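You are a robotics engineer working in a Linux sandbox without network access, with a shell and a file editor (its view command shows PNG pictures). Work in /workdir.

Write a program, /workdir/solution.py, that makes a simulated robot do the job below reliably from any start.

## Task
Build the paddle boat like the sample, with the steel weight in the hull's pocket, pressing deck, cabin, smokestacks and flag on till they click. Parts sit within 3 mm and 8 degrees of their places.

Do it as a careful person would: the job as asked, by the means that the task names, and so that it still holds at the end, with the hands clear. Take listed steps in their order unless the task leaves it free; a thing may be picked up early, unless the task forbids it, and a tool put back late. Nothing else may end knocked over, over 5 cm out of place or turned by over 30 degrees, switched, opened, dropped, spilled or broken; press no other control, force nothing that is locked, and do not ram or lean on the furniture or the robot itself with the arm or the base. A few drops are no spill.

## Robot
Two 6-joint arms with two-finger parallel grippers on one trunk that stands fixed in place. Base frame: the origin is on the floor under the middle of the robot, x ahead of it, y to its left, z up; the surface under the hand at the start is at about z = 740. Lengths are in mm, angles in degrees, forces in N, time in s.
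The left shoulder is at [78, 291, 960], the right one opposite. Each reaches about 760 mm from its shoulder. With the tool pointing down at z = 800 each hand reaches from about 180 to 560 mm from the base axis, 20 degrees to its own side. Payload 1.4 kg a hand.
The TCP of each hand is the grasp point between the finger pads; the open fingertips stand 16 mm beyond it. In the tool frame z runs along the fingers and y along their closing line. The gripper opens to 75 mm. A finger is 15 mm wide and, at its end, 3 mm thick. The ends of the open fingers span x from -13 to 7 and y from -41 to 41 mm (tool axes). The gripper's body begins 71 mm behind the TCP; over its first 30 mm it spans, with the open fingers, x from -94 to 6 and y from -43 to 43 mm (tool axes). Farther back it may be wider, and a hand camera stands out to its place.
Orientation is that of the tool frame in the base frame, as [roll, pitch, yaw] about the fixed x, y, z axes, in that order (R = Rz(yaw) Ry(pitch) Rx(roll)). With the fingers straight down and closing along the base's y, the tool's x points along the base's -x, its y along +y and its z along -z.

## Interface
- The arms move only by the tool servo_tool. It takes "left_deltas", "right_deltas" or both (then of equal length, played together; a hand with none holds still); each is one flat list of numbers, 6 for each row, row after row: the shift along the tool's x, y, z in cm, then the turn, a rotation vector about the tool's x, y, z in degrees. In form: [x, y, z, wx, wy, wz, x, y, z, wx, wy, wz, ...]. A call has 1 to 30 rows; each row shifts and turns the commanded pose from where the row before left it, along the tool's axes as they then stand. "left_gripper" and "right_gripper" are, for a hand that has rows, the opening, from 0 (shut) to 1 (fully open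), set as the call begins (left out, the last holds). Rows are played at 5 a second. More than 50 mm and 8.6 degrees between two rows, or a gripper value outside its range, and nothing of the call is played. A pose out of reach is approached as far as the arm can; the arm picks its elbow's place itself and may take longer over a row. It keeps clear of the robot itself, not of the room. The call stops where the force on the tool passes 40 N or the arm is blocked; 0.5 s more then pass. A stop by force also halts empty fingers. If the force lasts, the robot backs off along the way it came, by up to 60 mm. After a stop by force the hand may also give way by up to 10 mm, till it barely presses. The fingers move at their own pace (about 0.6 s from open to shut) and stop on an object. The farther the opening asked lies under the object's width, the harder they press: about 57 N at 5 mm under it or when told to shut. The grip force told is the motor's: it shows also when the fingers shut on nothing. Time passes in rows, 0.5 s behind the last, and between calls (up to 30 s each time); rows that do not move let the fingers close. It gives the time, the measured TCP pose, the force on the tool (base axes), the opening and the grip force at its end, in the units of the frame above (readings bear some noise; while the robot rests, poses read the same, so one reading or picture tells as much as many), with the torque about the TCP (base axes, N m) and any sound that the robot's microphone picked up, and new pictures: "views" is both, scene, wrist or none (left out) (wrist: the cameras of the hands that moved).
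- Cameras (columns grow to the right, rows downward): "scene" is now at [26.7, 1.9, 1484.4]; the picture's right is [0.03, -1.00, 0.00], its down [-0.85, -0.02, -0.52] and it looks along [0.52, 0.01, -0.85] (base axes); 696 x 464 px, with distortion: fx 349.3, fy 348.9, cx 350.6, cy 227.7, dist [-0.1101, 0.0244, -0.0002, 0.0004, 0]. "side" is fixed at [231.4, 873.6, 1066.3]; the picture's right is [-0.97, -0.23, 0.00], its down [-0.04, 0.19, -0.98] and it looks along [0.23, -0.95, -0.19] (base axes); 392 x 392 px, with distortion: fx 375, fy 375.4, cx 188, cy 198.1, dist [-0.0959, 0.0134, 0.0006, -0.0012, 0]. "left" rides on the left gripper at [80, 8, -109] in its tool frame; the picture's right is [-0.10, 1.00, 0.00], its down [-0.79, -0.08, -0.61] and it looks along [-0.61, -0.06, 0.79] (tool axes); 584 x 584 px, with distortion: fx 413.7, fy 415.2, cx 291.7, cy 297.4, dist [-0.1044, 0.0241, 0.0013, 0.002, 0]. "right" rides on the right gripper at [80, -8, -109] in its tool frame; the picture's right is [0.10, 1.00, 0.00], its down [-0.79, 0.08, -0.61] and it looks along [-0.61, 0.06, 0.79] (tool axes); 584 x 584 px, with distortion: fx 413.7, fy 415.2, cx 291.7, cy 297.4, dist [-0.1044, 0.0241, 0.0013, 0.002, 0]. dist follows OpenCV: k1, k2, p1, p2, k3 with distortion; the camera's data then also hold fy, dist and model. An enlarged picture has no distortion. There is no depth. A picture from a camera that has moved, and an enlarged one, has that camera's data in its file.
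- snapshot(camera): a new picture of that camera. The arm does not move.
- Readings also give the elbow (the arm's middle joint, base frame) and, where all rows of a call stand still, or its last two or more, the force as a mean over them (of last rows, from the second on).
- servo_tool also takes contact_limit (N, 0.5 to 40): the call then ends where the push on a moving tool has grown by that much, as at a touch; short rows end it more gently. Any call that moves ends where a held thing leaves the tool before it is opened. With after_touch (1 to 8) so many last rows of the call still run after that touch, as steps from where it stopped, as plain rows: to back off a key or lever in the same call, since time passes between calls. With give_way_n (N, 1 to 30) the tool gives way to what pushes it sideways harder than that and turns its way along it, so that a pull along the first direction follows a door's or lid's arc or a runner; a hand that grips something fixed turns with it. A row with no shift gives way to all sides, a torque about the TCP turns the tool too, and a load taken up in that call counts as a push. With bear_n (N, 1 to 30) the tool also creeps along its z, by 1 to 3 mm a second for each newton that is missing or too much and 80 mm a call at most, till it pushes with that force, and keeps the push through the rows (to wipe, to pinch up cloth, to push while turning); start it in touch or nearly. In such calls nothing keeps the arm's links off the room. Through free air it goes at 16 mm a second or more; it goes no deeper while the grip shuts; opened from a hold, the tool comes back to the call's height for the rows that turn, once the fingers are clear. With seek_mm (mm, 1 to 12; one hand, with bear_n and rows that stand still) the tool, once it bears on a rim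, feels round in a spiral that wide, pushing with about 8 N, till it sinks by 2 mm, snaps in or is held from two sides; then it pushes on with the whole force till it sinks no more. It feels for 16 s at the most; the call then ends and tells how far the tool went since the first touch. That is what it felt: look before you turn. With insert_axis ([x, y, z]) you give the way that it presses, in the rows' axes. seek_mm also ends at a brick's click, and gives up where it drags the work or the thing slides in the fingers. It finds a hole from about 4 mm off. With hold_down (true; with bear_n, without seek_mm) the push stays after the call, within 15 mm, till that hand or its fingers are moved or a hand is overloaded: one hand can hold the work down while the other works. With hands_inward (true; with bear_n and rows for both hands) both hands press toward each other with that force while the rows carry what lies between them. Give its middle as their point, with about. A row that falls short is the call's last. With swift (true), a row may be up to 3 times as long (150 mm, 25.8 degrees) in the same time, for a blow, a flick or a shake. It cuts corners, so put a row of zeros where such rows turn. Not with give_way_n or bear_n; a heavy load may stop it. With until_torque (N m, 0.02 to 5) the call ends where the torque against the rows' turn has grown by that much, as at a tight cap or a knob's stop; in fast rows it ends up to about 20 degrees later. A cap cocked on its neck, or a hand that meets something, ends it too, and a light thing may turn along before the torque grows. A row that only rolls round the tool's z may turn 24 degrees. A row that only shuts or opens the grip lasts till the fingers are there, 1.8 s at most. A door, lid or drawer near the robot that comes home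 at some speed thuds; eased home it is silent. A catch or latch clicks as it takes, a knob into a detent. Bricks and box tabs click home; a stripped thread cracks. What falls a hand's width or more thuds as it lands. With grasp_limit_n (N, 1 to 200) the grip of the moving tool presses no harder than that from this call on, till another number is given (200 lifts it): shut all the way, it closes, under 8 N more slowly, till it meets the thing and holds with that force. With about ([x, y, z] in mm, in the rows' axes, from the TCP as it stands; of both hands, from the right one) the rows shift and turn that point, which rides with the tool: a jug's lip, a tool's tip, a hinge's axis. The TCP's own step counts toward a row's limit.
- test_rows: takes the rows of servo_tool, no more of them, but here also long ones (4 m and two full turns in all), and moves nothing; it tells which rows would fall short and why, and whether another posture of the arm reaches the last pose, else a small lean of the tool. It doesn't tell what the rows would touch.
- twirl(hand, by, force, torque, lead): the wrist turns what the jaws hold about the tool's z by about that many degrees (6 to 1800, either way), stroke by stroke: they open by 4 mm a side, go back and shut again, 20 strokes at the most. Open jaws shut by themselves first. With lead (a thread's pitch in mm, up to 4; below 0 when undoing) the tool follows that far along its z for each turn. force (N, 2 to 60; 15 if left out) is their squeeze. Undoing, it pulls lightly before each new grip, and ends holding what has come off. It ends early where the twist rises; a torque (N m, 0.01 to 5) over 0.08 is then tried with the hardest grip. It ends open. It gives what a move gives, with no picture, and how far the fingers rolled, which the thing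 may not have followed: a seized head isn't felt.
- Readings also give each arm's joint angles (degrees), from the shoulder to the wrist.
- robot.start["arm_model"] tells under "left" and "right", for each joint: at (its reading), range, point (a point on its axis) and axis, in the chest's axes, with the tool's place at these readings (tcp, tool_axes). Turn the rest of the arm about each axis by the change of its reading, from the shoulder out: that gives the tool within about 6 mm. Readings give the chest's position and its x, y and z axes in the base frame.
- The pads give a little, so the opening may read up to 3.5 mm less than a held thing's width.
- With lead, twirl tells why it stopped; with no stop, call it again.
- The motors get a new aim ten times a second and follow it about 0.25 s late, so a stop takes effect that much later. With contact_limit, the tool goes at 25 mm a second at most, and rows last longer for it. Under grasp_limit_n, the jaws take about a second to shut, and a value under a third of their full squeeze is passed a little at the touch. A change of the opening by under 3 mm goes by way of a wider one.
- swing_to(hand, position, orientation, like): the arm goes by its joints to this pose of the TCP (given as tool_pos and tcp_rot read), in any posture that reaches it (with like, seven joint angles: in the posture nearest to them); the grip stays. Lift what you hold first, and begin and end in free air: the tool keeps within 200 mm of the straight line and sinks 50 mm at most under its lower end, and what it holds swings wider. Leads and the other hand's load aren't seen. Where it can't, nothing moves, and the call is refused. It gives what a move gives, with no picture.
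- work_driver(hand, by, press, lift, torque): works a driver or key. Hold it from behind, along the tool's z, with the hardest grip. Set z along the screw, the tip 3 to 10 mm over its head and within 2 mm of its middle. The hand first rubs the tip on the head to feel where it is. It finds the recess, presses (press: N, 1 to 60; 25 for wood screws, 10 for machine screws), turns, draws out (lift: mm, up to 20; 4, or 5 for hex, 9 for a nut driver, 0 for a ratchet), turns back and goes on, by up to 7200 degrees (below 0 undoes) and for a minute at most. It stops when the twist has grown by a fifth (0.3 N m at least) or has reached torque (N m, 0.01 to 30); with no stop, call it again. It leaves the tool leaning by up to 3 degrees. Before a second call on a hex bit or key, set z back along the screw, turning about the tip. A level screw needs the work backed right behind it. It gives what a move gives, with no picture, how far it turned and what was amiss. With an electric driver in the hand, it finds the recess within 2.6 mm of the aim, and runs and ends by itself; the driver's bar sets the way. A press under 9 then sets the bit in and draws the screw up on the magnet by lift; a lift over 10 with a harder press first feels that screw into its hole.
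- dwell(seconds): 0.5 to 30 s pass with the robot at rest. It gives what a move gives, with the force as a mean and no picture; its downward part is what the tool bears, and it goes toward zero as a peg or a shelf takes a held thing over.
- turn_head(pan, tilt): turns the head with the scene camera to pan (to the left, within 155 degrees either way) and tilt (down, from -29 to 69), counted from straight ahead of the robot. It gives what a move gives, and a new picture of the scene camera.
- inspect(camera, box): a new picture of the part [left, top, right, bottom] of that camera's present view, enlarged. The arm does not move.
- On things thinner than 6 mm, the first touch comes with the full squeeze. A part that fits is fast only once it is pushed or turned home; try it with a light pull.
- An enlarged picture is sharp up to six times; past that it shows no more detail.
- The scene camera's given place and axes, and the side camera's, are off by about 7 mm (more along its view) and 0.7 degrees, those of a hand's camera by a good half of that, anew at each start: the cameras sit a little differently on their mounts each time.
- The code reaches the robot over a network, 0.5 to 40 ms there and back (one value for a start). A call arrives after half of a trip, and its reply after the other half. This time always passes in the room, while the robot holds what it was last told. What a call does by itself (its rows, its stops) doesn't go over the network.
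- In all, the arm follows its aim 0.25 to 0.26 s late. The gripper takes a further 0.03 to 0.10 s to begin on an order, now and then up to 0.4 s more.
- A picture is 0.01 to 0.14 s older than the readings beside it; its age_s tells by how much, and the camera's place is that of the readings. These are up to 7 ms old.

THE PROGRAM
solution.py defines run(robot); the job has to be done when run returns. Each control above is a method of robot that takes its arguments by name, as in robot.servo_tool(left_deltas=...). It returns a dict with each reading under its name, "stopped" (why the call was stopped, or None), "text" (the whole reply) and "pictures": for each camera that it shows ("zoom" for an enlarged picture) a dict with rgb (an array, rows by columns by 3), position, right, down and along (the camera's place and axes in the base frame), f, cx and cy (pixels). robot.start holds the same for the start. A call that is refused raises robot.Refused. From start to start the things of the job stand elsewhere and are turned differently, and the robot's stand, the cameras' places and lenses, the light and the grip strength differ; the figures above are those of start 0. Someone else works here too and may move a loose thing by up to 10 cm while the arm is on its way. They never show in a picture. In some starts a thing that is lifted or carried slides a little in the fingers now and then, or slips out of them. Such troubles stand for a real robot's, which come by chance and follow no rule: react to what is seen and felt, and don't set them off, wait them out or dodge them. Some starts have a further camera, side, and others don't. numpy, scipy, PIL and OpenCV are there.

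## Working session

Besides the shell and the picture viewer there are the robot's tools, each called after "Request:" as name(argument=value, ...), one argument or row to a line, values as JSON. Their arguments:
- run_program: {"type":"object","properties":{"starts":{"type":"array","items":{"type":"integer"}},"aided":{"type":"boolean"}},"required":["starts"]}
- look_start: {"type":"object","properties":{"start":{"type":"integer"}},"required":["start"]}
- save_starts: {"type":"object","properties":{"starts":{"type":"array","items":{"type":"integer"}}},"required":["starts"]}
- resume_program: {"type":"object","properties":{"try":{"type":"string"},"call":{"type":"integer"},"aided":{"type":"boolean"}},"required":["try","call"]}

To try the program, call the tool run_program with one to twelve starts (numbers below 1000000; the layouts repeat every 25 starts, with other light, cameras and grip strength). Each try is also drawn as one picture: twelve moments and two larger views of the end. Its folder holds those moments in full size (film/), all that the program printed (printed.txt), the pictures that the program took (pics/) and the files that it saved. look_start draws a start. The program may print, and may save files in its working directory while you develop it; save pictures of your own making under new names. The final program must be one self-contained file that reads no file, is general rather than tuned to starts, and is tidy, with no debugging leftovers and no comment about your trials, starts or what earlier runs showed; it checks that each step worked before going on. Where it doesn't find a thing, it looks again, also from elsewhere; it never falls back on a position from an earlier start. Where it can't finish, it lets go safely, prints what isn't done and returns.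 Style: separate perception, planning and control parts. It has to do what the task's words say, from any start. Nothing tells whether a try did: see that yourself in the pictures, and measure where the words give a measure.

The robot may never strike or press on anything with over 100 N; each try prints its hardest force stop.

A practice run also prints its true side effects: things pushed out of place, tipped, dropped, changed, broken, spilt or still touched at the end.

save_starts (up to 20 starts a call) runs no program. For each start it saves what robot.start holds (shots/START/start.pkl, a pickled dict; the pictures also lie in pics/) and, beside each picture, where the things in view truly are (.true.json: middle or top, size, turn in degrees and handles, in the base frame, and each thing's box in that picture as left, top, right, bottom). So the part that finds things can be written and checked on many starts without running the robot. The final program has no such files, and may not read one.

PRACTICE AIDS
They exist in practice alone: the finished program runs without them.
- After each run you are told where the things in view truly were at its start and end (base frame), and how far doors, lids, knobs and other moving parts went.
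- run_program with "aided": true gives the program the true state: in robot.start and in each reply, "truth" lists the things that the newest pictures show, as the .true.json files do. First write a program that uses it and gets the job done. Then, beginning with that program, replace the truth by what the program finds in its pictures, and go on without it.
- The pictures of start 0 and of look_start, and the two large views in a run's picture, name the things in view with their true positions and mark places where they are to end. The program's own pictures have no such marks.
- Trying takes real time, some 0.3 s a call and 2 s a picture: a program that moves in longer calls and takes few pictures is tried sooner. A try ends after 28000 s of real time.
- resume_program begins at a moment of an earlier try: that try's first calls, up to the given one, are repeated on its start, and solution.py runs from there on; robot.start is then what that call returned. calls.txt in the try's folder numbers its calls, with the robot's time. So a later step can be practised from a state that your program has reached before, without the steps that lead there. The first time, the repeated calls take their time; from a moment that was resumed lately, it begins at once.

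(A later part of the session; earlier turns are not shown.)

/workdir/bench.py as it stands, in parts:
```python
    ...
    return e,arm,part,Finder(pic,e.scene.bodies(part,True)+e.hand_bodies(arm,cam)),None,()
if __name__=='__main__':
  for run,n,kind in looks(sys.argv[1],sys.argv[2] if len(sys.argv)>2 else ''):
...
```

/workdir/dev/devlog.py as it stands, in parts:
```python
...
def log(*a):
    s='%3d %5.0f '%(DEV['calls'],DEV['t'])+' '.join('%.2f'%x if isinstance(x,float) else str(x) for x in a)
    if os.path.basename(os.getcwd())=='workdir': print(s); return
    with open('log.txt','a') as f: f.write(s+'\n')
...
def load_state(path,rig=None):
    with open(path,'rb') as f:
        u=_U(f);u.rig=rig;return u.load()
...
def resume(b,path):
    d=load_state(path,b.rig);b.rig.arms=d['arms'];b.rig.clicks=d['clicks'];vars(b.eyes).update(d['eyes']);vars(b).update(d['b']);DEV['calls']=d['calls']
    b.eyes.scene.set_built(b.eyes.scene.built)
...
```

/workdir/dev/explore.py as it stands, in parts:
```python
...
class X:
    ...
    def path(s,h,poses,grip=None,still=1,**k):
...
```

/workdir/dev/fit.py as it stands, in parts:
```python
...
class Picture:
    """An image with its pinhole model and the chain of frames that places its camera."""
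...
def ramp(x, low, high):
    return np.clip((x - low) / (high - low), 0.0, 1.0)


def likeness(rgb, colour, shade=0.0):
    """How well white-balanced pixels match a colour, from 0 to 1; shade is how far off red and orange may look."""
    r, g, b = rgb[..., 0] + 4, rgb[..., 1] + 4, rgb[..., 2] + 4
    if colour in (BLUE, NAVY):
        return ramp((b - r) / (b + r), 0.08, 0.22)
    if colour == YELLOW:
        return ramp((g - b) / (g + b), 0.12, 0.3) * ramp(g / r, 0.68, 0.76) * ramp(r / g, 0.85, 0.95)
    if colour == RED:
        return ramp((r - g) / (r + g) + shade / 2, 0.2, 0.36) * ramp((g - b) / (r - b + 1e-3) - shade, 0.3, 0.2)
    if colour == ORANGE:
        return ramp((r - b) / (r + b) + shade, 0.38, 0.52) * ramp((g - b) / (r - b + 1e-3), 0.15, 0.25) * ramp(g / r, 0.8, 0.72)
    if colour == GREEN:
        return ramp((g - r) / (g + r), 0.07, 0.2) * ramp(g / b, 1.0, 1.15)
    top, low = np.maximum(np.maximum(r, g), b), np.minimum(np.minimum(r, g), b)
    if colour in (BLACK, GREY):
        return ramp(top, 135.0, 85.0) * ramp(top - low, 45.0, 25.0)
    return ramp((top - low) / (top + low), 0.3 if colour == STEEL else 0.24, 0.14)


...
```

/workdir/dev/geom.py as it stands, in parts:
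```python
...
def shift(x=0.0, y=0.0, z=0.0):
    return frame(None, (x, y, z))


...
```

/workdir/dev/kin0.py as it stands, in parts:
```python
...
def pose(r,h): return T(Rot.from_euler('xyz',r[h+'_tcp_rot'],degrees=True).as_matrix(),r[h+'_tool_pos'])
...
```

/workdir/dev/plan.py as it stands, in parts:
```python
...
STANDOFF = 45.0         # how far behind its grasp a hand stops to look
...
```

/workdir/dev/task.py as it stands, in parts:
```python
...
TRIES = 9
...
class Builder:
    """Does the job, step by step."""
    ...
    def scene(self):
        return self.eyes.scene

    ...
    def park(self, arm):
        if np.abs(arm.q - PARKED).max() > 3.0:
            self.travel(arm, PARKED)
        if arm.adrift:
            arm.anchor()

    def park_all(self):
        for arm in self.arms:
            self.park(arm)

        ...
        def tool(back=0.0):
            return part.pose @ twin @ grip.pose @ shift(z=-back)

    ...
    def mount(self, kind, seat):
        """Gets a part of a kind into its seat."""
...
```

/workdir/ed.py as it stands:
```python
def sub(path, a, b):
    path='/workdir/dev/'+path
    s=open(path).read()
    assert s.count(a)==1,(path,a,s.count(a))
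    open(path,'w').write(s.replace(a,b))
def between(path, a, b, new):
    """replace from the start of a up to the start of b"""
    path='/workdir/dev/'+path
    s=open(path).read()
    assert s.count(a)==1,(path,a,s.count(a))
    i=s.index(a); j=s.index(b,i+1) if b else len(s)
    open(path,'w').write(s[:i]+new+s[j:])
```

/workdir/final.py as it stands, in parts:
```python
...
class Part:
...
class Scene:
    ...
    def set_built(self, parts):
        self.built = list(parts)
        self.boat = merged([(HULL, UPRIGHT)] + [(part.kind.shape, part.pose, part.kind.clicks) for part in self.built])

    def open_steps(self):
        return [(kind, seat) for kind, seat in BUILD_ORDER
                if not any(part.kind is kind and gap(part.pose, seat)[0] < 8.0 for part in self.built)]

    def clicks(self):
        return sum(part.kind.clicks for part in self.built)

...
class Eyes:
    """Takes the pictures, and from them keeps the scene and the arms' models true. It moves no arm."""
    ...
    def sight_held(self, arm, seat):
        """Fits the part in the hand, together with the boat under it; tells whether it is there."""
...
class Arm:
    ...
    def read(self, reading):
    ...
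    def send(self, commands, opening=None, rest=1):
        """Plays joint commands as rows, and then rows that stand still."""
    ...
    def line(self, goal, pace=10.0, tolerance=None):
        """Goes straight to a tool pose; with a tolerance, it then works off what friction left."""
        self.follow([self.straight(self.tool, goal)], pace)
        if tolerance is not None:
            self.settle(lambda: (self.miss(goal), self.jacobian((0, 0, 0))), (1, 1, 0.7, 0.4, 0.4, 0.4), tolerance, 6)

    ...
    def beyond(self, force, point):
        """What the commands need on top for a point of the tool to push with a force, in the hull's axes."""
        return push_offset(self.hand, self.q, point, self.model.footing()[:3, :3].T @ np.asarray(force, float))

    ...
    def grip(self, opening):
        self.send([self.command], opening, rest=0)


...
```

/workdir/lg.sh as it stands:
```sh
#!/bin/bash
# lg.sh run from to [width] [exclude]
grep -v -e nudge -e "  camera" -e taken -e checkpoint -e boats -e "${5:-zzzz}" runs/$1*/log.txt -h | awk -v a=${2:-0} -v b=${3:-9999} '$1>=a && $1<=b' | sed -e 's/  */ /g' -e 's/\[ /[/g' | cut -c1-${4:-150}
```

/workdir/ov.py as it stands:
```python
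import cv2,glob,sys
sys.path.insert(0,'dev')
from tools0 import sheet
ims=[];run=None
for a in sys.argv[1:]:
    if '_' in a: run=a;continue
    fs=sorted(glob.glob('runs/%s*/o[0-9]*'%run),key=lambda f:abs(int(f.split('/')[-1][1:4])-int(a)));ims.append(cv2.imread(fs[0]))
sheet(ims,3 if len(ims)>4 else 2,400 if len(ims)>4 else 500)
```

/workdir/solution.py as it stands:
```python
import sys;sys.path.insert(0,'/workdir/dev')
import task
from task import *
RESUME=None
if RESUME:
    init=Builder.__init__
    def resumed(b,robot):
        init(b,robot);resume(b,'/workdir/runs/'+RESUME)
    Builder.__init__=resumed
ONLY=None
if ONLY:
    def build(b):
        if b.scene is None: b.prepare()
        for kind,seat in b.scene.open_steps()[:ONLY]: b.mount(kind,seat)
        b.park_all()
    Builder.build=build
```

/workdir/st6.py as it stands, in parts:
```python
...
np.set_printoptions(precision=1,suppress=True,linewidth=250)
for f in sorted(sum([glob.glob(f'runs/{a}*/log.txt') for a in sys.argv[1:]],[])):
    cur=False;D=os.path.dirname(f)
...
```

```bash
cd /workdir; cat exp_pop.py; grep -B8 -A8 "heard: pop" runs/0*/log.txt | grep -v -e nudge -e camera -e placed | sed -e 's/  */ /g' -e 's/runs\///' -e 's/\/log.txt//' | cut -c1-150 | head -120
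```

```text
import sys;sys.path.insert(0,'/workdir/dev')
from task import *
from devlog import load_state
V,F,MODE='030_start213/v276.pkl',7.0,'steps'
def run(robot):
    rig=Rig(robot)
    d=load_state('/workdir/runs/'+V,rig);arm=d['arm'];rig.arms[arm.hand]=arm
    relaxed=arm.command.copy();arm.read(robot.start);point=arm.held.pose[:3,3]
    pushing=relaxed+arm.beyond([0,0,-F],point);arm.command=pushing
    print('start',arm.q-relaxed,arm.force)
    def go(cmds,opening=None,rest=1):
        call=rig.call
        def spy(c,**a):
            r=call(c,**a);print('   ',[l for l in r['text'].split('\n') if 'heard' in l],np.round(r[arm.hand+'_torque'],2),r[arm.hand+'_tool_pos']);return r
        rig.call=spy;arm.send(cmds,opening,rest);rig.call=call
        print('   ',np.round(arm.command-arm.q,2),arm.force)
    if MODE=='same':
        go(list(np.linspace(pushing,relaxed,2+int(np.abs(pushing-relaxed).max()/2.5))[1:]))
    if MODE=='steps':
        for f in (5,4,3,2,1.5,1,0.5,0):
            print(f);go([relaxed+arm.beyond([0,0,-f],point)])
    go([arm.command],40.0,0)
025_start136-234 337 sight flag 0.70 [ 0. 0.1 0. 0.1 -0. -0.1] [66. 65.2]
025_start136-234 337 sunk 0.80 [0. 0.] [ 0.9 -3.1 6.8 -0.1 -0.2 -0. ] [-0.7 -0.5 1.2]
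025_start136-235 339 lowered [ 0.5 -0.4 -4. -0.4 -0. -0.1] [-1.6 -0.5 1.8]
025_start136-236 340 pushed 3.00 [-0.3 0.8 0.3 -0. 0.2 -0.1] [1.8 0.8 1.5]
025_start136-237 341 >> heard: snap
025_start136-237 341 pushed 5.00 [-0.3 0.8 1.1 -0.1 0.2 -0.1] [5.2 0.4 5.1]
025_start136:238 342 >> heard: pop
025_start136-239 342 sight flag 1.00 [0. 0. 0. 0. 0. 0.] []
025_start136-242 345 sight flag 0.83 [-0.1 -0.2 -0.2 -0. 0.5 -0.2] [79.9 78.3 2.5]
025_start136-242 345 RESULT flag [ 0.7 -0.3 -0. ] 0.44 clicked True
025_start136-250 351 head 0.88
--
025_start146-239 374 lowered [ 0. -0.3 -0.2 0.3 -0.1 -0.1] [7.5 1.2 0.4]
025_start146-240 375 pushed 3.00 [-0.2 0.2 1.5 0.2 -0.1 -0. ] [-2.3 0. 3.2]
025_start146-241 376 pushed 5.00 [-0.8 0.3 1.9 0.2 0.1 0. ] [-5.4 -1.5 3.7]
025_start146-242 377 pushed 7.00 [-0.9 0.2 2. 0.2 0.1 0. ] [7.7 1.9 6.4]
025_start146-244 382 pushed 9.00 [-1.3 0.5 2.8 0.3 0.2 0. ] [5.1 0.1 8.2]
025_start146-246 386 pushed 12.00 [-1.5 1.6 3.9 0.6 0.3 0. ] [-2.5 0.2 11.1]
025_start146-248 391 >> heard: snap
025_start146-248 391 pushed 15.00 [-1.9 2.2 4.9 0.8 0.4 0.1] [-0.8 -0.2 11.9]
025_start146:249 393 >> heard: pop
025_start146-250 393 sight flag 0.82 [ 0. 0. -0. 0.3 -0. -0. ] [79.8 93.5]
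025_start146-253 396 sight flag 0.78 [ 0. -0.1 -0.5 0.4 -0.4 0.2] [76.1 90.3]
025_start146-253 396 RESULT flag [0.1 0.3 1.9] 0.47 clicked True
025_start146-261 402 head 0.89
--
029_start206-237 366 pushed 3.00 [ 0.8 0.3 0.6 0. -0.1 -0.1] [2.5 2.4 2.7]
029_start206-238 367 pushed 5.00 [ 0.6 0.5 1.1 0.1 -0. -0.1] [-1.4 -0.7 4.9]
029_start206-239 368 pushed 7.00 [ 0.6 0.6 1.3 0.1 -0. -0.1] [2.1 1.5 5.5]
029_start206-241 373 pushed 9.00 [ 0.2 1.1 1.7 0.2 0. -0. ] [ 0.4 -0.4 7.5]
029_start206-243 378 pushed 12.00 [ 0.1 1.1 2.3 0.2 0.1 -0. ] [ 3.8 2. 10.7]
029_start206-245 383 pushed 15.00 [-0.4 1.9 3. 0.3 0.2 0. ] [ 0.3 0.9 13.1]
029_start206-247 388 >> heard: snap
029_start206-247 388 pushed 19.00 [-0.8 2.3 3.6 0.4 0.3 0. ] [ 3.2 1.7 18.6]
029_start206:248 389 >> heard: pop
029_start206-249 389 sight flag 0.63 [-0. 0. -0. -0. 0. -0.] [55.3 76. ]
029_start206-252 392 sight flag 0.88 [-0.2 -0. -0.7 -0.3 -0.8 -0.3] [85.8 83.3]
029_start206-252 392 RESULT flag [-0.8 -0.2 -1.1] 0.92 clicked True
029_start206-252 392 route 1 32.00
--
029_start208-226 333 sight flag 0.58 [ 0. 0. 0. -0. -0. 0.] [56.7 77.4]
029_start208-226 333 sunk 1.30 [0. 0.] [-0.3 -0.3 1.5 -0.9 -0.2 -0.1] [6.7 4.1 1.2]
029_start208-227 335 lowered [ 0.6 -0.3 -0.2 -0.1 -0.4 -0. ] [8. 3.8 0.4]
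029_start208-228 336 pushed 3.00 [ 0.5 -0.2 0.1 -0.1 -0.3 -0. ] [4.3 2. 2.4]
029_start208-229 336 >> heard: snap
029_start208-229 336 pushed 5.00 [ 0.2 0.2 1. -0. -0.3 -0. ] [-3.6 -1.7 4.2]
029_start208:230 337 >> heard: pop
029_start208-231 337 sight flag 0.57 [-0. 0. 0.1 0. 0. 0. ] [56.3 79.5]
029_start208-234 341 sight flag 0.83 [ 0.7 0.3 -0.5 -0.5 -1.1 -0.2] [82.4 61.7]
029_start208-234 341 RESULT flag [-0.1 0.4 -0.3] 0.76 clicked True
029_start208-234 341 route 1 32.00
--
030_start213-269 402 sight flag 0.61 [ 0.1 -0. -0.1 -0.1 -0.1 0. ] [57.8 74.2]
030_start213-269 402 sunk 0.80 [0. 0.] [-0. -0.9 6.1 -1. -0.6 0.2] [-3.9 1.1 0.4]
030_start213-270 404 lowered [ 0.8 -0.3 -0.1 0.3 0.1 0. ] [ 2.7 -0.8 3.4]
030_start213-271 405 pushed 3.00 [ 0.7 -0.2 0.2 0.3 0.1 0. ] [1. 0.4 3.5]
030_start213-272 406 pushed 5.00 [ 0.5 -0.1 0.4 0.3 0.2 0. ] [0.2 0.6 4.2]
030_start213-273 407 pushed 7.00 [0.4 0.1 0.7 0.3 0.2 0. ] [ 1.7 -0.4 5.8]
030_start213-274 411 >> heard: snap
030_start213:275 412 >> heard: pop
030_start213-276 412 sight flag 0.62 [-0.1 0.1 0. -0.1 0.1 -0.1] [58.4 68.7]
030_start213-279 415 sight flag 0.89 [-0.2 -0.1 -0.1 0.2 -0.8 0.2] [88. 76.8]
030_start213-279 415 RESULT flag [-1. 0.1 -0.1] 0.95 clicked True
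030_start213-279 415 route 1 32.00
--
030_start215-323 482 sunk 0.80 [0. 0.] [-0.4 0.5 8.6 -0.1 -0.5 0.1] [-0.8 0.9 0.7]
030_start215-326 488 sight smokestack 0.69 [-0. 0.1 -0. 0.1 0. 0. ] [65.5 63.4]
030_start215-326 488 sunk 1.30 [0. 0.] [ 0.1 -0.6 3. -0.7 -0.9 0.1] [-2. 0.8 0.3]
030_start215-327 490 >> heard: snap
030_start215-327 490 lowered [0.3 0.1 0.5 0. 0. 0.1] [ 6.3 -0.1 0.5]
030_start215:328 490 >> heard: pop
030_start215-329 490 sight smokestack 0.63 [ 0. -0. -0. 0. 0. 0.] [60.2 61.2]
030_start215-332 494 sight smokestack 0.68 [-0.2 -0. 0.2 -0.1 0.8 0.3] [61.6 67.8]
030_start215-332 494 RESULT smokestack [-0.1 -0.1 -0.7] 0.85 clicked True
030_start215-332 494 checkpoint cpu 46
--
030_start216-302 487 settle 1 [-0.8 0.1 1.3 -0.1 -0.3 0.2]
030_start216-303 488 gripped 14.50 16
030_start216-304 490 lowered [ 0.3 -0.5 -0.9 0. -0.4 -0. ] [6.6 2. 0.3]
030_start216-305 491 pushed 3.00 [-0.8 0.2 1. 0. -0.1 0.1] [5.4 1.9 3.5]
030_start216-306 492 pushed 5.00 [-1.2 0.4 1.7 0. -0. 0.1] [8.6 0.7 6.3]
030_start216-307 493 >> heard: snap
030_start216-307 493 pushed 7.00 [-1. 1. 2.2 -0.1 0. 0.1] [-3.8 -0.4 4.7]
030_start216:308 494 >> heard: pop
030_start216-309 494 sight flag 0.51 [ 0.2 -0.2 0.3 0.5 1.8 0.1] [50.5 70.8]
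030_start216-312 498 sight flag 0.86 [ 0.3 -0.1 -0.5 -0.5 -2.1 -2.6] [85.5 59.7]
030_start216-312 498 RESULT flag [ 0.3 -0.3 1.5] 2.50 clicked True
030_start216-312 498 route 1 32.00
--
031_start213: 1 412 >> heard: pop
--
032_start213: 5 416 >> heard: pop
```

```bash
cd /workdir; cat > exp_pull.py <<'E'
import sys;sys.path.insert(0,'/workdir/dev')
from task import *
from devlog import load_state
V='037_start238/v289.pkl'
def run(robot):
    rig=Rig(robot)
    d=load_state('/workdir/runs/'+V,rig);arm=d['arm'];rig.arms[arm.hand]=arm
    arm.read(robot.start);point=arm.held.pose[:3,3]
    arm.command=arm.q.copy()
    def tell(r):
        print('   ',[l for l in r['text'].split('\n') if 'heard' in l],r[arm.hand+'_tool_pos'],np.round(r[arm.hand+'_contact_force'],1),r[arm.hand+'_opening'])
    def truth():
        r=robot.snapshot(camera=arm.hand)
        print([(t['name'],t.get('middle')) for t in r['truth'] if any(k in t['name'] for k in('smoke','cabin','deck'))])
    call=rig.call
    def spy(c,**a):
        r=call(c,**a);tell(r);return r
    rig.call=spy
    truth()
    base=arm.command.copy()
    for f in (1,2,3,4,5,6,7,5,3,1,0,-1,-2,-3,-5,-7,-9,-5,-2,-1,0):
        print(f);arm.send([base+arm.beyond([0,0,f],point)])
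        if f in(3,7,-9): truth()
    truth()
E
cp exp_pull.py solution.py; head -c 700 shots/0/pics/*right*.true.json 2>/dev/null || ls shots | head
```

```text
{"time_s": 0.0, "things": [{"name": "steel weight", "centre": [358.0, 34.0, 757.0], "size": [40.0, 18.0, 11.0], "yaw": -34.0, "tilt": 0, "foot_top_z": [752.0, 763.0], "box": [434, 168, 489, 218]}, {"name": "paddle wheel axle", "centre": [408.0, 253.0, 770.0], "size": [36.0, 92.0, 36.0], "yaw": 130.0, "tilt": 167, "foot_top_z": [748.0, 792.0]}, {"name": "orange life ring", "centre": [375.0, 105.0, 757.0], "size": [28.0, 28.0, 10.0], "yaw": -118.0, "tilt": 0, "foot_top_z": [752.0, 762.0], "box": [509, 209, 544, 240]}, {"name": "white deck", "centre": [591.0, 246.0, 764.0], "size": [154.0, 58.0, 24.0], "yaw": -102.0, "tilt": 0, "foot_top_z": [752.0, 776.0], "box": [505, 368, 597, 417]}, {"name"
```

Request:
resume_program(
  try="037_start238",
  call=290,
  aided=true,
)

```text
start 238: the program ran to its end; ended at 467 s after 27 calls; force stops 0; side effects: boat stack is still touched; picture: runs/038_start238/film.png
truly, at the start (base frame, mm): steel weight middle [515.0, -70.0, 745.0], turned 43.0 degrees; paddle wheel axle middle [699.0, -81.0, 770.0], turned 31.0 degrees; orange life ring middle [190.0, -546.0, 757.0], turned 0.0 degrees; white deck middle [668.0, -303.0, 764.0], turned 19.0 degrees; yellow cabin middle [446.0, -196.0, 768.0], turned -3.0 degrees; red smokestack middle [175.0, -460.0, 765.0], turned -74.0 degrees; red smokestack middle [361.0, -303.0, 765.0], turned -111.0 degrees; green flag middle [241.0, -388.0, 775.0], turned 89.0 degrees; blue hull middle [482.0, -331.0, 766.0], turned -135.0 degrees; boat work board middle [472.0, -331.0, 750.0], turned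 -135.0 degrees; sample boat middle [355.0, -557.0, 793.0], turned -135.0 degrees
truly, at the end (base frame, mm): steel weight middle [496.0, -318.0, 761.0], turned 45.0 degrees; paddle wheel axle middle [495.0, -318.0, 772.0], turned -134.0 degrees; orange life ring middle [524.0, -290.0, 788.0], turned 129.0 degrees; white deck middle [482.0, -331.0, 788.0], turned -135.0 degrees; yellow cabin middle [487.0, -327.0, 800.0], turned 46.0 degrees; red smokestack middle [476.0, -338.0, 821.0], turned -13.0 degrees; red smokestack middle [497.0, -316.0, 821.0], turned -111.0 degrees; green flag middle [241.0, -388.0, 775.0], turned 89.0 degrees; blue hull middle [482.0, -331.0, 766.0], turned -135.0 degrees; boat work board middle [472.0, -331.0, 750.0], turned -135.0 degrees; sample boat middle [355.0, -557.0, 793.0], turned -135.0 degrees
[('white deck', None), ('yellow cabin', None), ('red smokestack', None), ('red smokestack', None)]
1
    [] [474.6, -340.8, 830.7] [ 5.7  1.8 -1.7] 17.6
2
    [] [474.4, -341.0, 831.9] [ 5.5  1.2 -1.1] 17.6
3
    [] [474.4, -341.3, 832.5] [ 6.4  0.9 -1.1] 17.3
[('white deck', None), ('yellow cabin', None), ('red smokestack', None), ('red smokestack', None)]
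4
    [] [474.2, -341.4, 832.6] [ 1.1  1.5 -2.4] 17.3
5
    [] [474.8, -341.2, 834.2] [ 1.2  0.5 -2.2] 17.3
6
    [] [474.7, -341.3, 835.8] [ 0.   0.8 -2.5] 17.3
7
    [] [475.0, -341.6, 839.4] [ 0.6  1.  -1.9] 17.3
[('white deck', None), ('yellow cabin', None), ('red smokestack', None), ('red smokestack', None)]
5
    [] [475.0, -341.5, 839.2] [ 0.5  0.4 -1.5] 17.3
3
    [] [474.9, -341.4, 838.9] [0.9 1.6 0.6] 17.3
[('white deck', None), ('yellow cabin', None), ('red smokestack', None), ('red smokestack', None)]
1
    [] [474.5, -341.4, 837.9] [-0.7  0.5  0.9] 17.3
0
    [] [474.5, -340.8, 836.0] [1.8 0.4 1.5] 17.3
-1
    [] [474.6, -340.7, 835.3] [0.7 1.3 1.5] 17.3
-2
    [] [474.0, -340.6, 831.7] [-2.   0.3  1.2] 17.3
-3
    [] [474.2, -340.4, 830.6] [1.7 0.2 1.5] 17.3
-5
    [] [474.1, -340.1, 829.7] [0.1 0.5 4. ] 17.3
-7
    [] [473.8, -340.5, 828.9] [-3.4  0.9  3.4] 17.3
-9
    [] [473.8, -340.5, 828.5] [0.9 0.7 8. ] 17.3
[('white deck', None), ('yellow cabin', None), ('red smokestack', None), ('red smokestack', None)]
-5
    [] [474.0, -340.6, 829.4] [ 5.4 -0.5  4.9] 17.3
-2
    [] [473.9, -340.9, 829.6] [1.5 1.1 1.1] 17.3
-1
    [] [473.8, -340.9, 829.6] [-0.6  0.1  0.9] 17.3
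0
    [] [473.8, -341.1, 829.9] [-0.5  0.5 -1.2] 17.3
[('white deck', None), ('yellow cabin', None), ('red smokestack', None), ('red smokestack', None)]
```

```bash
cd /workdir; sed -i "s/t.get('middle')/t.get('centre')/; s/for k in('smoke','cabin','deck')/for k in('smoke','cabin','deck','hull','axle')/" exp_pull.py; cp exp_pull.py solution.py
```

```text
(no output)
```

Request:
resume_program(
  try="037_start238",
  call=290,
  aided=true,
)

```text
start 238: the program ran to its end; ended at 467 s after 27 calls; force stops 0; side effects: boat stack is still touched; picture: runs/039_start238/film.png
truly, at the start (base frame, mm): steel weight middle [515.0, -70.0, 745.0], turned 43.0 degrees; paddle wheel axle middle [699.0, -81.0, 770.0], turned 31.0 degrees; orange life ring middle [190.0, -546.0, 757.0], turned 0.0 degrees; white deck middle [668.0, -303.0, 764.0], turned 19.0 degrees; yellow cabin middle [446.0, -196.0, 768.0], turned -3.0 degrees; red smokestack middle [175.0, -460.0, 765.0], turned -74.0 degrees; red smokestack middle [361.0, -303.0, 765.0], turned -111.0 degrees; green flag middle [241.0, -388.0, 775.0], turned 89.0 degrees; blue hull middle [482.0, -331.0, 766.0], turned -135.0 degrees; boat work board middle [472.0, -331.0, 750.0], turned -135.0 degrees; sample boat middle [355.0, -557.0, 793.0], turned -135.0 degrees
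truly, at the end (base frame, mm): paddle wheel axle middle [495.0, -318.0, 772.0], turned -134.0 degrees; orange life ring middle [524.0, -290.0, 788.0], turned 129.0 degrees; white deck middle [482.0, -331.0, 788.0], turned -135.0 degrees; yellow cabin middle [487.0, -327.0, 800.0], turned 46.0 degrees; red smokestack middle [476.0, -338.0, 821.0], turned -13.0 degrees; red smokestack middle [497.0, -316.0, 821.0], turned -111.0 degrees; green flag middle [241.0, -388.0, 775.0], turned 89.0 degrees; blue hull middle [482.0, -331.0, 766.0], turned -135.0 degrees; boat work board middle [472.0, -331.0, 750.0], turned -135.0 degrees; sample boat middle [355.0, -557.0, 793.0], turned -135.0 degrees
1.0]), ('red smokestack', [497.0, -315.0, 821.0]), ('blue hull', [482.0, -331.0, 766.0])]
1
    [] [474.5, -340.8, 830.4] [ 5.7  0.7 -0.1] 17.6
2
    [] [474.3, -341.2, 830.6] [ 5.9  1.6 -1.5] 17.6
3
    [] [475.3, -341.3, 833.3] [ 7.3  0.7 -1. ] 17.3
[('paddle wheel axle', [495.0, -318.0, 772.0]), ('white deck', [482.0, -331.0, 788.0]), ('yellow cabin', [487.0, -326.0, 802.0]), ('red smokestack', [477.0, -337.0, 823.0]), ('red smokestack', [498.0, -316.0, 824.0]), ('blue hull', [482.0, -331.0, 766.0])]
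4
    [] [474.4, -341.6, 833.8] [-1.8  0.3 -2.7] 17.3
5
    [] [475.0, -341.8, 834.8] [ 3.   0.6 -1.8] 17.3
6
    [] [475.1, -341.6, 836.6] [-0.5 -0.6 -2.7] 17.3
7
    [] [475.1, -341.7, 838.4] [-1.4  1.1 -1.4] 17.3
[('paddle wheel axle', [495.0, -318.0, 772.0]), ('white deck', [483.0, -331.0, 788.0]), ('yellow cabin', [487.0, -327.0, 807.0]), ('red smokestack', [477.0, -338.0, 828.0]), ('red smokestack', [497.0, -316.0, 829.0]), ('blue hull', [483.0, -331.0, 766.0])]
5
    [] [475.2, -341.5, 838.3] [ 6.7  0.  -0.3] 17.3
3
    [] [474.8, -341.7, 837.5] [-0.9  0.2 -0.2] 17.3
[('paddle wheel axle', [495.0, -318.0, 772.0]), ('white deck', [483.0, -331.0, 788.0]), ('yellow cabin', [487.0, -327.0, 807.0]), ('red smokestack', [477.0, -338.0, 828.0]), ('red smokestack', [497.0, -316.0, 829.0]), ('blue hull', [483.0, -331.0, 766.0])]
1
    [] [474.9, -341.3, 836.5] [1.7 0.1 0.3] 17.3
0
    [] [474.7, -340.9, 835.3] [2.3 0.5 0.5] 17.3
-1
    [] [474.6, -340.5, 834.5] [-0.6  0.2  1.2] 17.3
-2
    [] [474.2, -340.7, 831.2] [3.7 1.6 0.4] 17.3
-3
    [] [474.3, -340.5, 830.4] [0.6 0.8 2.4] 17.3
-5
    [] [473.9, -340.1, 829.0] [-0.3  0.5  4.8] 17.3
-7
    [] [473.8, -340.2, 828.7] [-1.4 -0.3  5.7] 17.3
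-9
    [] [474.0, -340.5, 828.5] [0.7 0.5 6.8] 17.3
[('paddle wheel axle', [495.0, -318.0, 772.0]), ('white deck', [482.0, -331.0, 788.0]), ('yellow cabin', [487.0, -326.0, 799.0]), ('red smokestack', [476.0, -337.0, 821.0]), ('red smokestack', [497.0, -316.0, 821.0]), ('blue hull', [482.0, -331.0, 766.0])]
-5
    [] [473.9, -340.7, 829.2] [ 0.3 -0.1  4.3] 17.3
-2
    [] [474.0, -340.9, 829.7] [-0.5  0.3  1.6] 17.3
-1
    [] [474.2, -340.2, 829.7] [1.  0.  1.6] 17.3
0
    [] [473.9, -340.9, 830.1] [ 0.   0.4 -1. ] 17.3
[('paddle wheel axle', [495.0, -318.0, 772.0]), ('white deck', [482.0, -331.0, 788.0]), ('yellow cabin', [487.0, -327.0, 800.0]), ('red smokestack', [476.0, -338.0, 821.0]), ('red smokestack', [497.0, -316.0, 821.0]), ('blue hull', [482.0, -331.0, 766.0])]
```

```bash
cd /workdir; ls runs/037_start238/c*.pkl; cat > exp_re.py <<'E'
import sys;sys.path.insert(0,'/workdir/dev')
from task import *
from devlog import load_state
R='/workdir/runs/037_start238/'
def run(robot):
    b=Builder(robot);resume(b,R+'c230.pkl')
    d=load_state(R+'v289.pkl',b.rig);arm=d['arm'];b.rig.arms[arm.hand]=arm
    b.arms=[b.rig.arms[a.hand] for a in b.arms]
    b.eyes.scene=d['scene'];b.scene.set_built(b.scene.built)
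    for a in b.rig.arms.values(): a.read(robot.start)
    arm.command=arm.q.copy();arm.adrift=True
    arm.held=None;arm.grip(43.0);arm.line(arm.tool@shift(z=-STANDOFF),pace=8.0)
    b.scene.set_built(b.scene.built+[Part(STACK,BUILD_ORDER[6][1])])
    b.park(arm)
    cabin=next(p for p in b.scene.built if p.kind is CABIN)
    b.scene.set_built(p for p in b.scene.built if p is not cabin)
    b.scene.loose.append(Part(CABIN,cabin.pose))
    log('clicks',b.rig.clicks,b.scene.clicks())
    global TRIES
    import task;task.TRIES=2
    b.mount(CABIN,BUILD_ORDER[4][1])
    b.park_all()
E
cp exp_re.py solution.py; python ov.py 037_start238 287 289 304
```

```text
runs/037_start238/c027.pkl
runs/037_start238/c057.pkl
runs/037_start238/c084.pkl
runs/037_start238/c098.pkl
runs/037_start238/c126.pkl
runs/037_start238/c153.pkl
runs/037_start238/c175.pkl
runs/037_start238/c205.pkl
runs/037_start238/c230.pkl
runs/037_start238/c307.pkl
runs/037_start238/c332.pkl
runs/037_start238/c356.pkl
runs/037_start238/c381.pkl
runs/037_start238/c406.pkl
runs/037_start238/c430.pkl
runs/037_start238/c455.pkl
runs/037_start238/c479.pkl
```

Request:
resume_program(
  try="037_start238",
  call=290,
)

```text
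start 238: the program ran to its end; ended at 479 s after 19 calls; force stops 0; side effects: none; picture: runs/040_start238/film.png
truly, at the start (base frame, mm): steel weight middle [515.0, -70.0, 745.0], turned 43.0 degrees; paddle wheel axle middle [699.0, -81.0, 770.0], turned 31.0 degrees; orange life ring middle [190.0, -546.0, 757.0], turned 0.0 degrees; white deck middle [668.0, -303.0, 764.0], turned 19.0 degrees; yellow cabin middle [446.0, -196.0, 768.0], turned -3.0 degrees; red smokestack middle [175.0, -460.0, 765.0], turned -74.0 degrees; red smokestack middle [361.0, -303.0, 765.0], turned -111.0 degrees; green flag middle [241.0, -388.0, 775.0], turned 89.0 degrees; blue hull middle [482.0, -331.0, 766.0], turned -135.0 degrees; boat work board middle [472.0, -331.0, 750.0], turned -135.0 degrees; sample boat middle [355.0, -557.0, 793.0], turned -135.0 degrees
truly, at the end (base frame, mm): paddle wheel axle middle [495.0, -318.0, 772.0], turned -135.0 degrees; orange life ring middle [525.0, -290.0, 788.0], turned 128.0 degrees; white deck middle [482.0, -331.0, 788.0], turned -135.0 degrees; yellow cabin middle [487.0, -326.0, 799.0], turned 45.0 degrees; red smokestack middle [477.0, -337.0, 821.0], turned -14.0 degrees; red smokestack middle [498.0, -316.0, 821.0], turned -112.0 degrees; green flag middle [241.0, -388.0, 775.0], turned 89.0 degrees
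```

View /workdir/v/a.png

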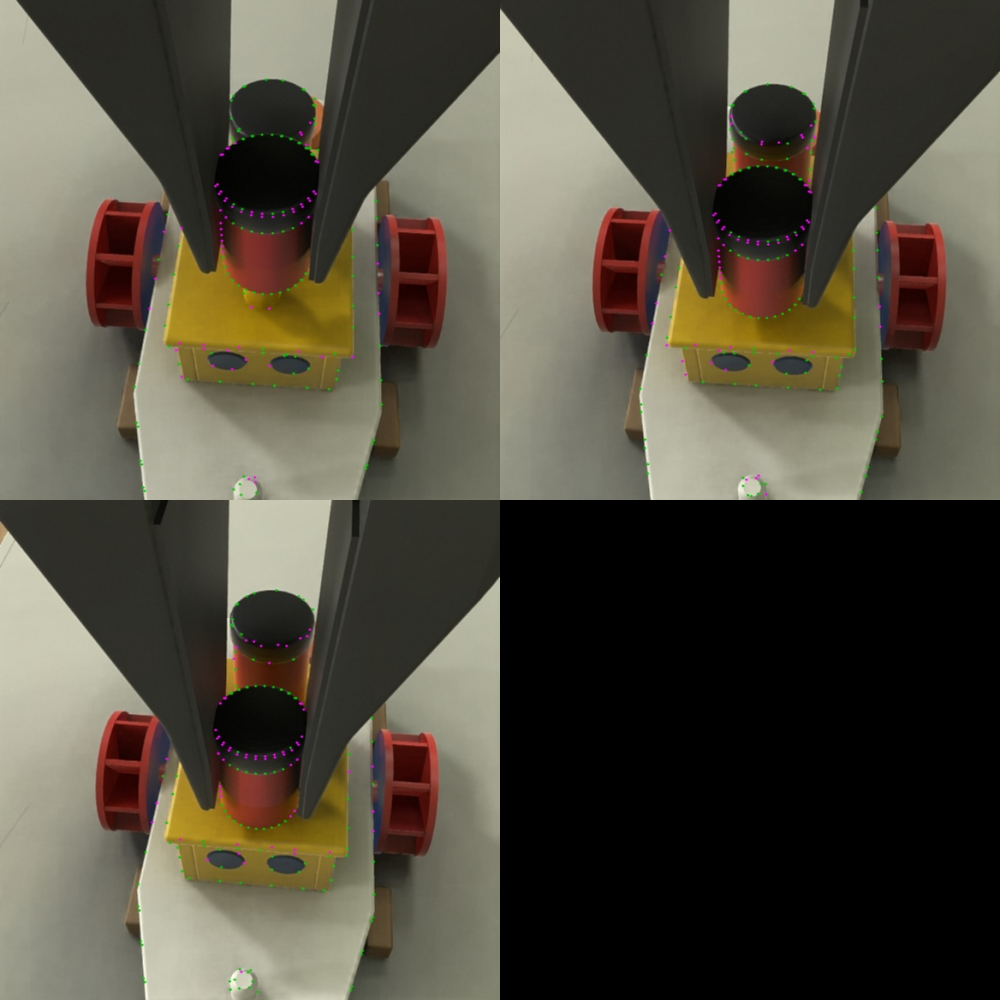

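```bash
cd /workdir; ./lg.sh 040_start238 0 999 190
```

```text
232 451 route 1 32.00
234 456 clicks 3 3
234 456 PLAN cabin right 1.63 final True w 40 64.00 64.00 [-7. 0. 46.3] tilt [0. 0.]
234 456 route 1 32.00
236 460 placed 0.72 False [0. -0.1 -0.1 0.1 -0. 0. ]
236 460 sight cabin 0.82 [0.1 -0. -0.4 -0.2 0.7 0.3] [69.4 73.2]
236 460 route 3 32.00
238 463 placed 0.68 False [0.1 0.4 0. 0.1 -0. 0. ]
238 463 sight cabin 0.83 [0.1 -0.1 -0.1 -0.5 -0. 0.1] [70.4 68.4]
240 465 placed 0.71 False [-0.2 -0.2 -0.2 0. -0. 0. ]
240 465 sight cabin 0.84 [0. -0.1 -0.1 -0.2 -0.1 -0.1] [71.6 72.8]
243 469 >> heard: snap
243 469 gripped 39.00 40
244 471 lowered [-0.2 -0.9 -0. -0.5 0.3 -0.2] [-6.1 1. 1.4]
246 472 placed 0.70 True [1.7 0.4 0.9 0.1 -0.4 -0.9]
246 472 sight cabin 1.00 [0. 0. 0. 0. 0. 0.] []
248 475 route 1 32.00
```

```bash
cd /workdir; python ov.py 037_start238 142 144 146 149; ./lg.sh 037_start244 0 999 170 | sed -n '/PLAN life/,/PLAN cabin/p' | grep -v placed; ./lg.sh 037_start235 0 999 170 | grep -B12 -A25 "left the tool" | grep -v placed | head -60
```

```text
136 216 PLAN life ring right 0.62 final False w 28 52.00 52.00 [359.9 -35.7 5. ] tilt [14.9 15. ]
136 216 route 1 32.00
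137 227 route 1 32.00
139 231 sight life ring 0.96 [1.6 1.9 -0.2 -0. -0.1 3.4] [90.1]
141 232 sight life ring 0.96 [0.4 0.3 -0.1 0.1 -0. 1.4] [90.6]
143 235 gripped 26.50 28
144 236 route 3 32.00
146 241 sight life ring 0.93 [0.2 0.1 0.4 0.1 -0.3 -0. ] [91.6 100. ]
150 246 sight life ring 0.95 [0.1 1.9 -0.1 0. -0. -1.8] [91.]
150 246 PLAN life ring left 2.41 final True w 28 52.00 44.00 [123.7 -98.9 4.9] tilt [30. 30.]
150 246 route 1 32.00
151 252 route 1 32.00
153 256 sight life ring 0.99 [-2. -2.7 -0. 0.1 0. 7.3] [93.3]
155 258 sight life ring 0.93 [-0. 0.3 0.1 -0.2 0. -5.1] [80.1]
158 262 gripped 24.70 28
159 263 route 3 32.00
161 268 sight life ring 0.92 [1.9 -0.2 -0.4 0.2 0.8 0. ] [89.8 87.8]
164 270 sight life ring 0.91 [0. -0. -0. 0. -0. 0.] [87.6 86.6]
164 270 lined 7.47 [-0.3 -0.2 -2.5 0.6 -0.1 0.3]
166 273 sight life ring 0.85 [0. -0. 0. 0. -0. 0.] [78.7 94.3]
166 273 sunk 0.80 [0. 0.] [-0.4 -0.7 13.4 -0.8 0.3 -0.4] [-0.7 0.6 1.4]
168 275 sight life ring 0.79 [-0. -0. -0. -0. 0.1 0. ] [75. 84.]
168 275 lowered [-0.3 2. -0. 0.1 0.2 -0.1] [2.1 -1.2 4.6]
169 275 sight life ring 0.78 [0. -0. 0. -0. 0. 0.] [74.2 86.1]
172 278 sight life ring 0.95 [0.3 -0.1 -0.3 0. 0.2 -1.7] [93.3 93.6]
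172 278 RESULT life ring [-0.3 2.3 -0.4] 0.23 clicked False
172 278 SETBACK Setback('the life ring does not sit right') 
172 278 PLAN life ring left 3.74 final True w 28 52.00 44.00 [-59.3 2.3 34.6] tilt [29.8 30. ]
172 278 route 1 32.00
174 289 sight life ring 0.93 [-0.8 -0.4 0.4 -0. -0. -6.3] [88.2 84.9]
176 290 sight life ring 0.95 [-0.3 0.4 0.4 0.2 -0. -0.5] [91. 81.5]
179 295 gripped 24.70 28
181 296 sight life ring 0.80 [-0.5 -0.4 -0.7 -0.1 1. 0. ] [73.6 81. 66.1]
181 296 lowered [-0. 0.9 0.3 -0.3 0.4 -0.2] [-5. 1.4 2.5]
182 296 sight life ring 0.80 [0. -0. 0. -0. 0. 0.] [72.6 80.8 65.2]
185 300 sight life ring 0.89 [0.1 0.1 -0. 0.2 -0.2 0.2] [84.5 80.5]
185 300 RESULT life ring [0. 1. 0.2] 0.38 clicked False
185 300 PLAN cabin left 3.45 final True w 56 75.00 75.00 [-65.4 -106. 15.8] tilt [35. 35.]
 21 38 route 1 32.00
 23 43 route 1 32.00
 25 50 calibrated right 3 [-0. 0.1 0.3 2.1 0.4 -0.2 10.1 0.9 -0.9 -0.1 -0.9 -0. -0. 0.1 -0.2 -0.1 0. 0. ]
 25 50 PLAN steel weight left 1.33 final False w 18 42.00 42.00 [-65.5 96.1 5.5] tilt [40. 35.]
 25 50 route 1 32.00
 26 58 route 3 32.00
 28 64 sight steel weight 0.95 [1.7 1. -0.1 -0. -0.2 -0.3] [70.3]
 30 65 sight steel weight 0.96 [-0.6 0.5 -0.1 -0. -0.1 -0.1] [73.]
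 32 69 gripped 16.80 18
 33 70 route 3 32.00
 34 73 >> stopped in row 12 (left hand): the held thing left the tool; the commanded pose is now the measured one
 34 73 SETBACK Setback('stopped in row 12 (left hand): the held thing left the tool; the commanded pose is now the measured one') 
 34 73 LOST [-123.7 -46.7 82.3 1. ]
 35 75 route 1 32.00
 44 80 head 0.96
 44 80 found cabin 0.83 [-168.7 149.9 3.8] lean 0 up 1.0
 44 80 found paddle wheel axle 0.92 [-269.2 -120.9 17.8] lean 0 up 1.0
 44 80 found smokestack 0.86 [-94.2 -132. 13.5] lean 0 up 1.0
 44 80 found smokestack 0.74 [6.6 -60.1 13.5] lean 0 up 1.0
 44 80 found life ring 0.87 [325.2 -16.4 5. ] lean 0 up 1.0
 44 80 found flag 0.93 [94.2 75.8 23.4] lean 0 up 1.0
 44 80 found deck 0.94 [-189.8 19.6 11.6] lean 0 up 1.0
 44 80 found steel weight 1.00 [-111.7 62.9 5.5] lean 0 up 1.0
 44 80 PLAN steel weight left 1.75 final True w 18 42.00 28.00 [-111.7 62.9 5.5] tilt [20. 20.]
 44 80 route 3 32.00
 46 92 sight steel weight 0.95 [1.1 0.2 -0. -0.2 0.2 0.2] [64.8]
 48 93 sight steel weight 0.94 [0. 0.5 0.2 -0. -0. -0. ] [64.1]
 50 96 gripped 16.80 18
 51 98 route 3 32.00
 53 102 sight steel weight 0.95 [0. -0.1 -0.2 0. -0.1 0.1] [81.3 92.3]
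 57 106 sight steel weight 0.97 [0. -0.1 -0. 0. 0. 0. ] [81.4 92.1]
 57 106 lined 2.63 [0.4 -0. 2.4 0.6 -0.2 -0.4]
```

View /workdir/v/a.png

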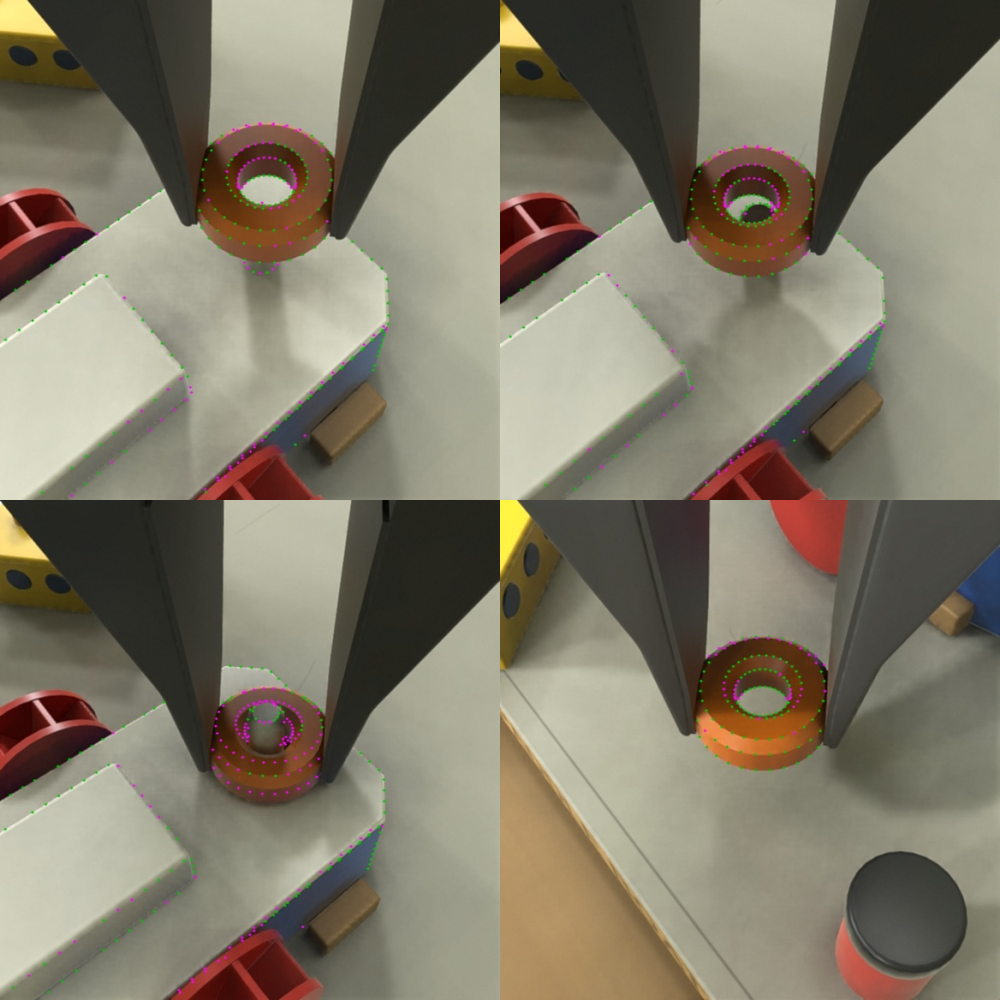

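```bash
cd /workdir; cat > t28.py <<'E'
import sys;sys.path.insert(0,'/workdir/dev')
from task import *
import fit,devlog
from devlog import load_state
def replay(path):
    d=load_state(path);arm=d['arm'];scene=d['scene'];scene.set_built(scene.built)
    e=Eyes.__new__(Eyes);e.scene=scene;e.white=d['white']
    def hp(arm,focus=None):
        return Picture(d['data'],[d['camera']],e.white[arm.hand]),d['camera']
    e.hand_picture=hp
    return e,arm,d
if __name__=='__main__':
  for p in sys.argv[1:]:
    e,arm,d=replay('/workdir/runs/'+p)
    e.sight_held(arm,next(s for k,s in e.scene.open_steps() if k is arm.held.kind))
    if 0:
        pic=Picture(d['data'],None,e.white[arm.hand]);h,w=pic.image.shape[:2]
E
python t28.py 037_start238/v14{2,4,6}.pkl 037_start244/v16{6,8}.pkl | grep sight; python - <<'E'
from ed import *
sub('fit.py',"ramp((r - b) / (r + b) + shade, 0.38, 0.52) * ramp((g - b) / (r - b + 1e-3), 0.15, 0.25) * ramp(g / r, 0.8, 0.72)",
"(ramp((r - b) / (r + b) + 1.4 * shade, 0.38, 0.52) * ramp((g - b) / (r - b + 1e-3) + shade / 2, 0.15, 0.25)\n                * ramp(g / r - shade / 4, 0.8, 0.72))")
E
python t28.py 037_start238/v14{2,4,6}.pkl 037_start244/v16{6,8}.pkl | grep sight; head -30 bench.py
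```

```text
  0     0 sight life ring 0.70 [-0.   0.  -0.   0.  -0.1  0. ] [67.7 74.8]
  0     0 sight life ring 0.65 [ 0.  0.  0. -0. -0.  0.] [62.1 73.9]
  0     0 sight life ring 0.29 [-0.   0.  -0.  -0.   0.1 -0. ] [18.6 72.4]
  0     0 sight life ring 0.85 [ 0. -0.  0.  0. -0.  0.] [78.7 94.3]
  0     0 sight life ring 0.79 [-0.  -0.  -0.  -0.   0.1  0. ] [75. 84.]
  0     0 sight life ring 0.87 [-0.   0.  -0.1  0.  -0.1  0. ] [78.6 74.8]
  0     0 sight life ring 0.83 [ 0.  0. -0. -0.  0.  0.] [75.8 73.9]
  0     0 sight life ring 0.46 [-0.   0.  -0.  -0.   0.1 -0. ] [42.5 73.7]
  0     0 sight life ring 0.85 [ 0. -0.  0.  0. -0.  0.] [78.8 94.3]
  0     0 sight life ring 0.80 [-0.  -0.  -0.  -0.   0.1  0. ] [75.9 84.2]
from tv import *
import glob,re,eyes,see,os
eyes.log=lambda *a:None
KINDS={k.name.replace(' ','_'):k for k,_ in BUILD_ORDER}
def looks(pat,only=''):
    for f in sorted(glob.glob('runs/%s*/o*.jpg'%pat)):
        run=f.split('/')[1];b=os.path.basename(f);n=int(re.match(r'o(\d+)',b)[1]);name=b[b.index('_')+1:-4]
        if name in KINDS and only in name and os.path.exists(f'runs/{run}/v{n:03d}.pkl'): yield run,n,KINDS[name]
def setup(run,n,kind):
    e,arm,d=view(run,n);pic,cam=e.hand_picture(arm)
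    if arm.held is not None:
        part=arm.held;return e,arm,part,Finder(pic,e.scene.bodies(None,True)+e.hand_bodies(arm,cam)),HELD,[cam,inverse(arm.model.mount)]
    part=min([p for p in e.scene.loose if p.kind is kind],key=lambda p:np.linalg.norm(p.middle-arm.tool[:3,3]))
    return e,arm,part,Finder(pic,e.scene.bodies(part,True)+e.hand_bodies(arm,cam)),None,()
if __name__=='__main__':
  for run,n,kind in looks(sys.argv[1],sys.argv[2] if len(sys.argv)>2 else ''):
    e,arm,part,F,spread,carrier=setup(run,n,kind);cam=F.picture.chain[0];M0=cam.M;out=[]
    for d in ((0,0,0),(22,0,0),(0,22,0) if not carrier else (0,0,22)):
        cam.M=M0;p=F.fit(kind,shift(*d)@part.pose,spread,carrier);m=F.matches[0] if F.matches else None
        place=compose([*carrier,p.pose]);sc=scale_at(F.picture,place[:3,3])
        out.append('%.2f (sup %.2f exp %.2f ov %.2f) mv %4.1f'%(p.score,m.support(max(1.5,kind.blur*sc)),m.exposed,F.overlap(kind,[place])[0] if kind.spot else -1,gap(p.pose,part.pose)[0]) if m else '-')
    print(run[:3],n,kind.name[-5:],'H' if carrier else 'L',' | '.join(out))
```

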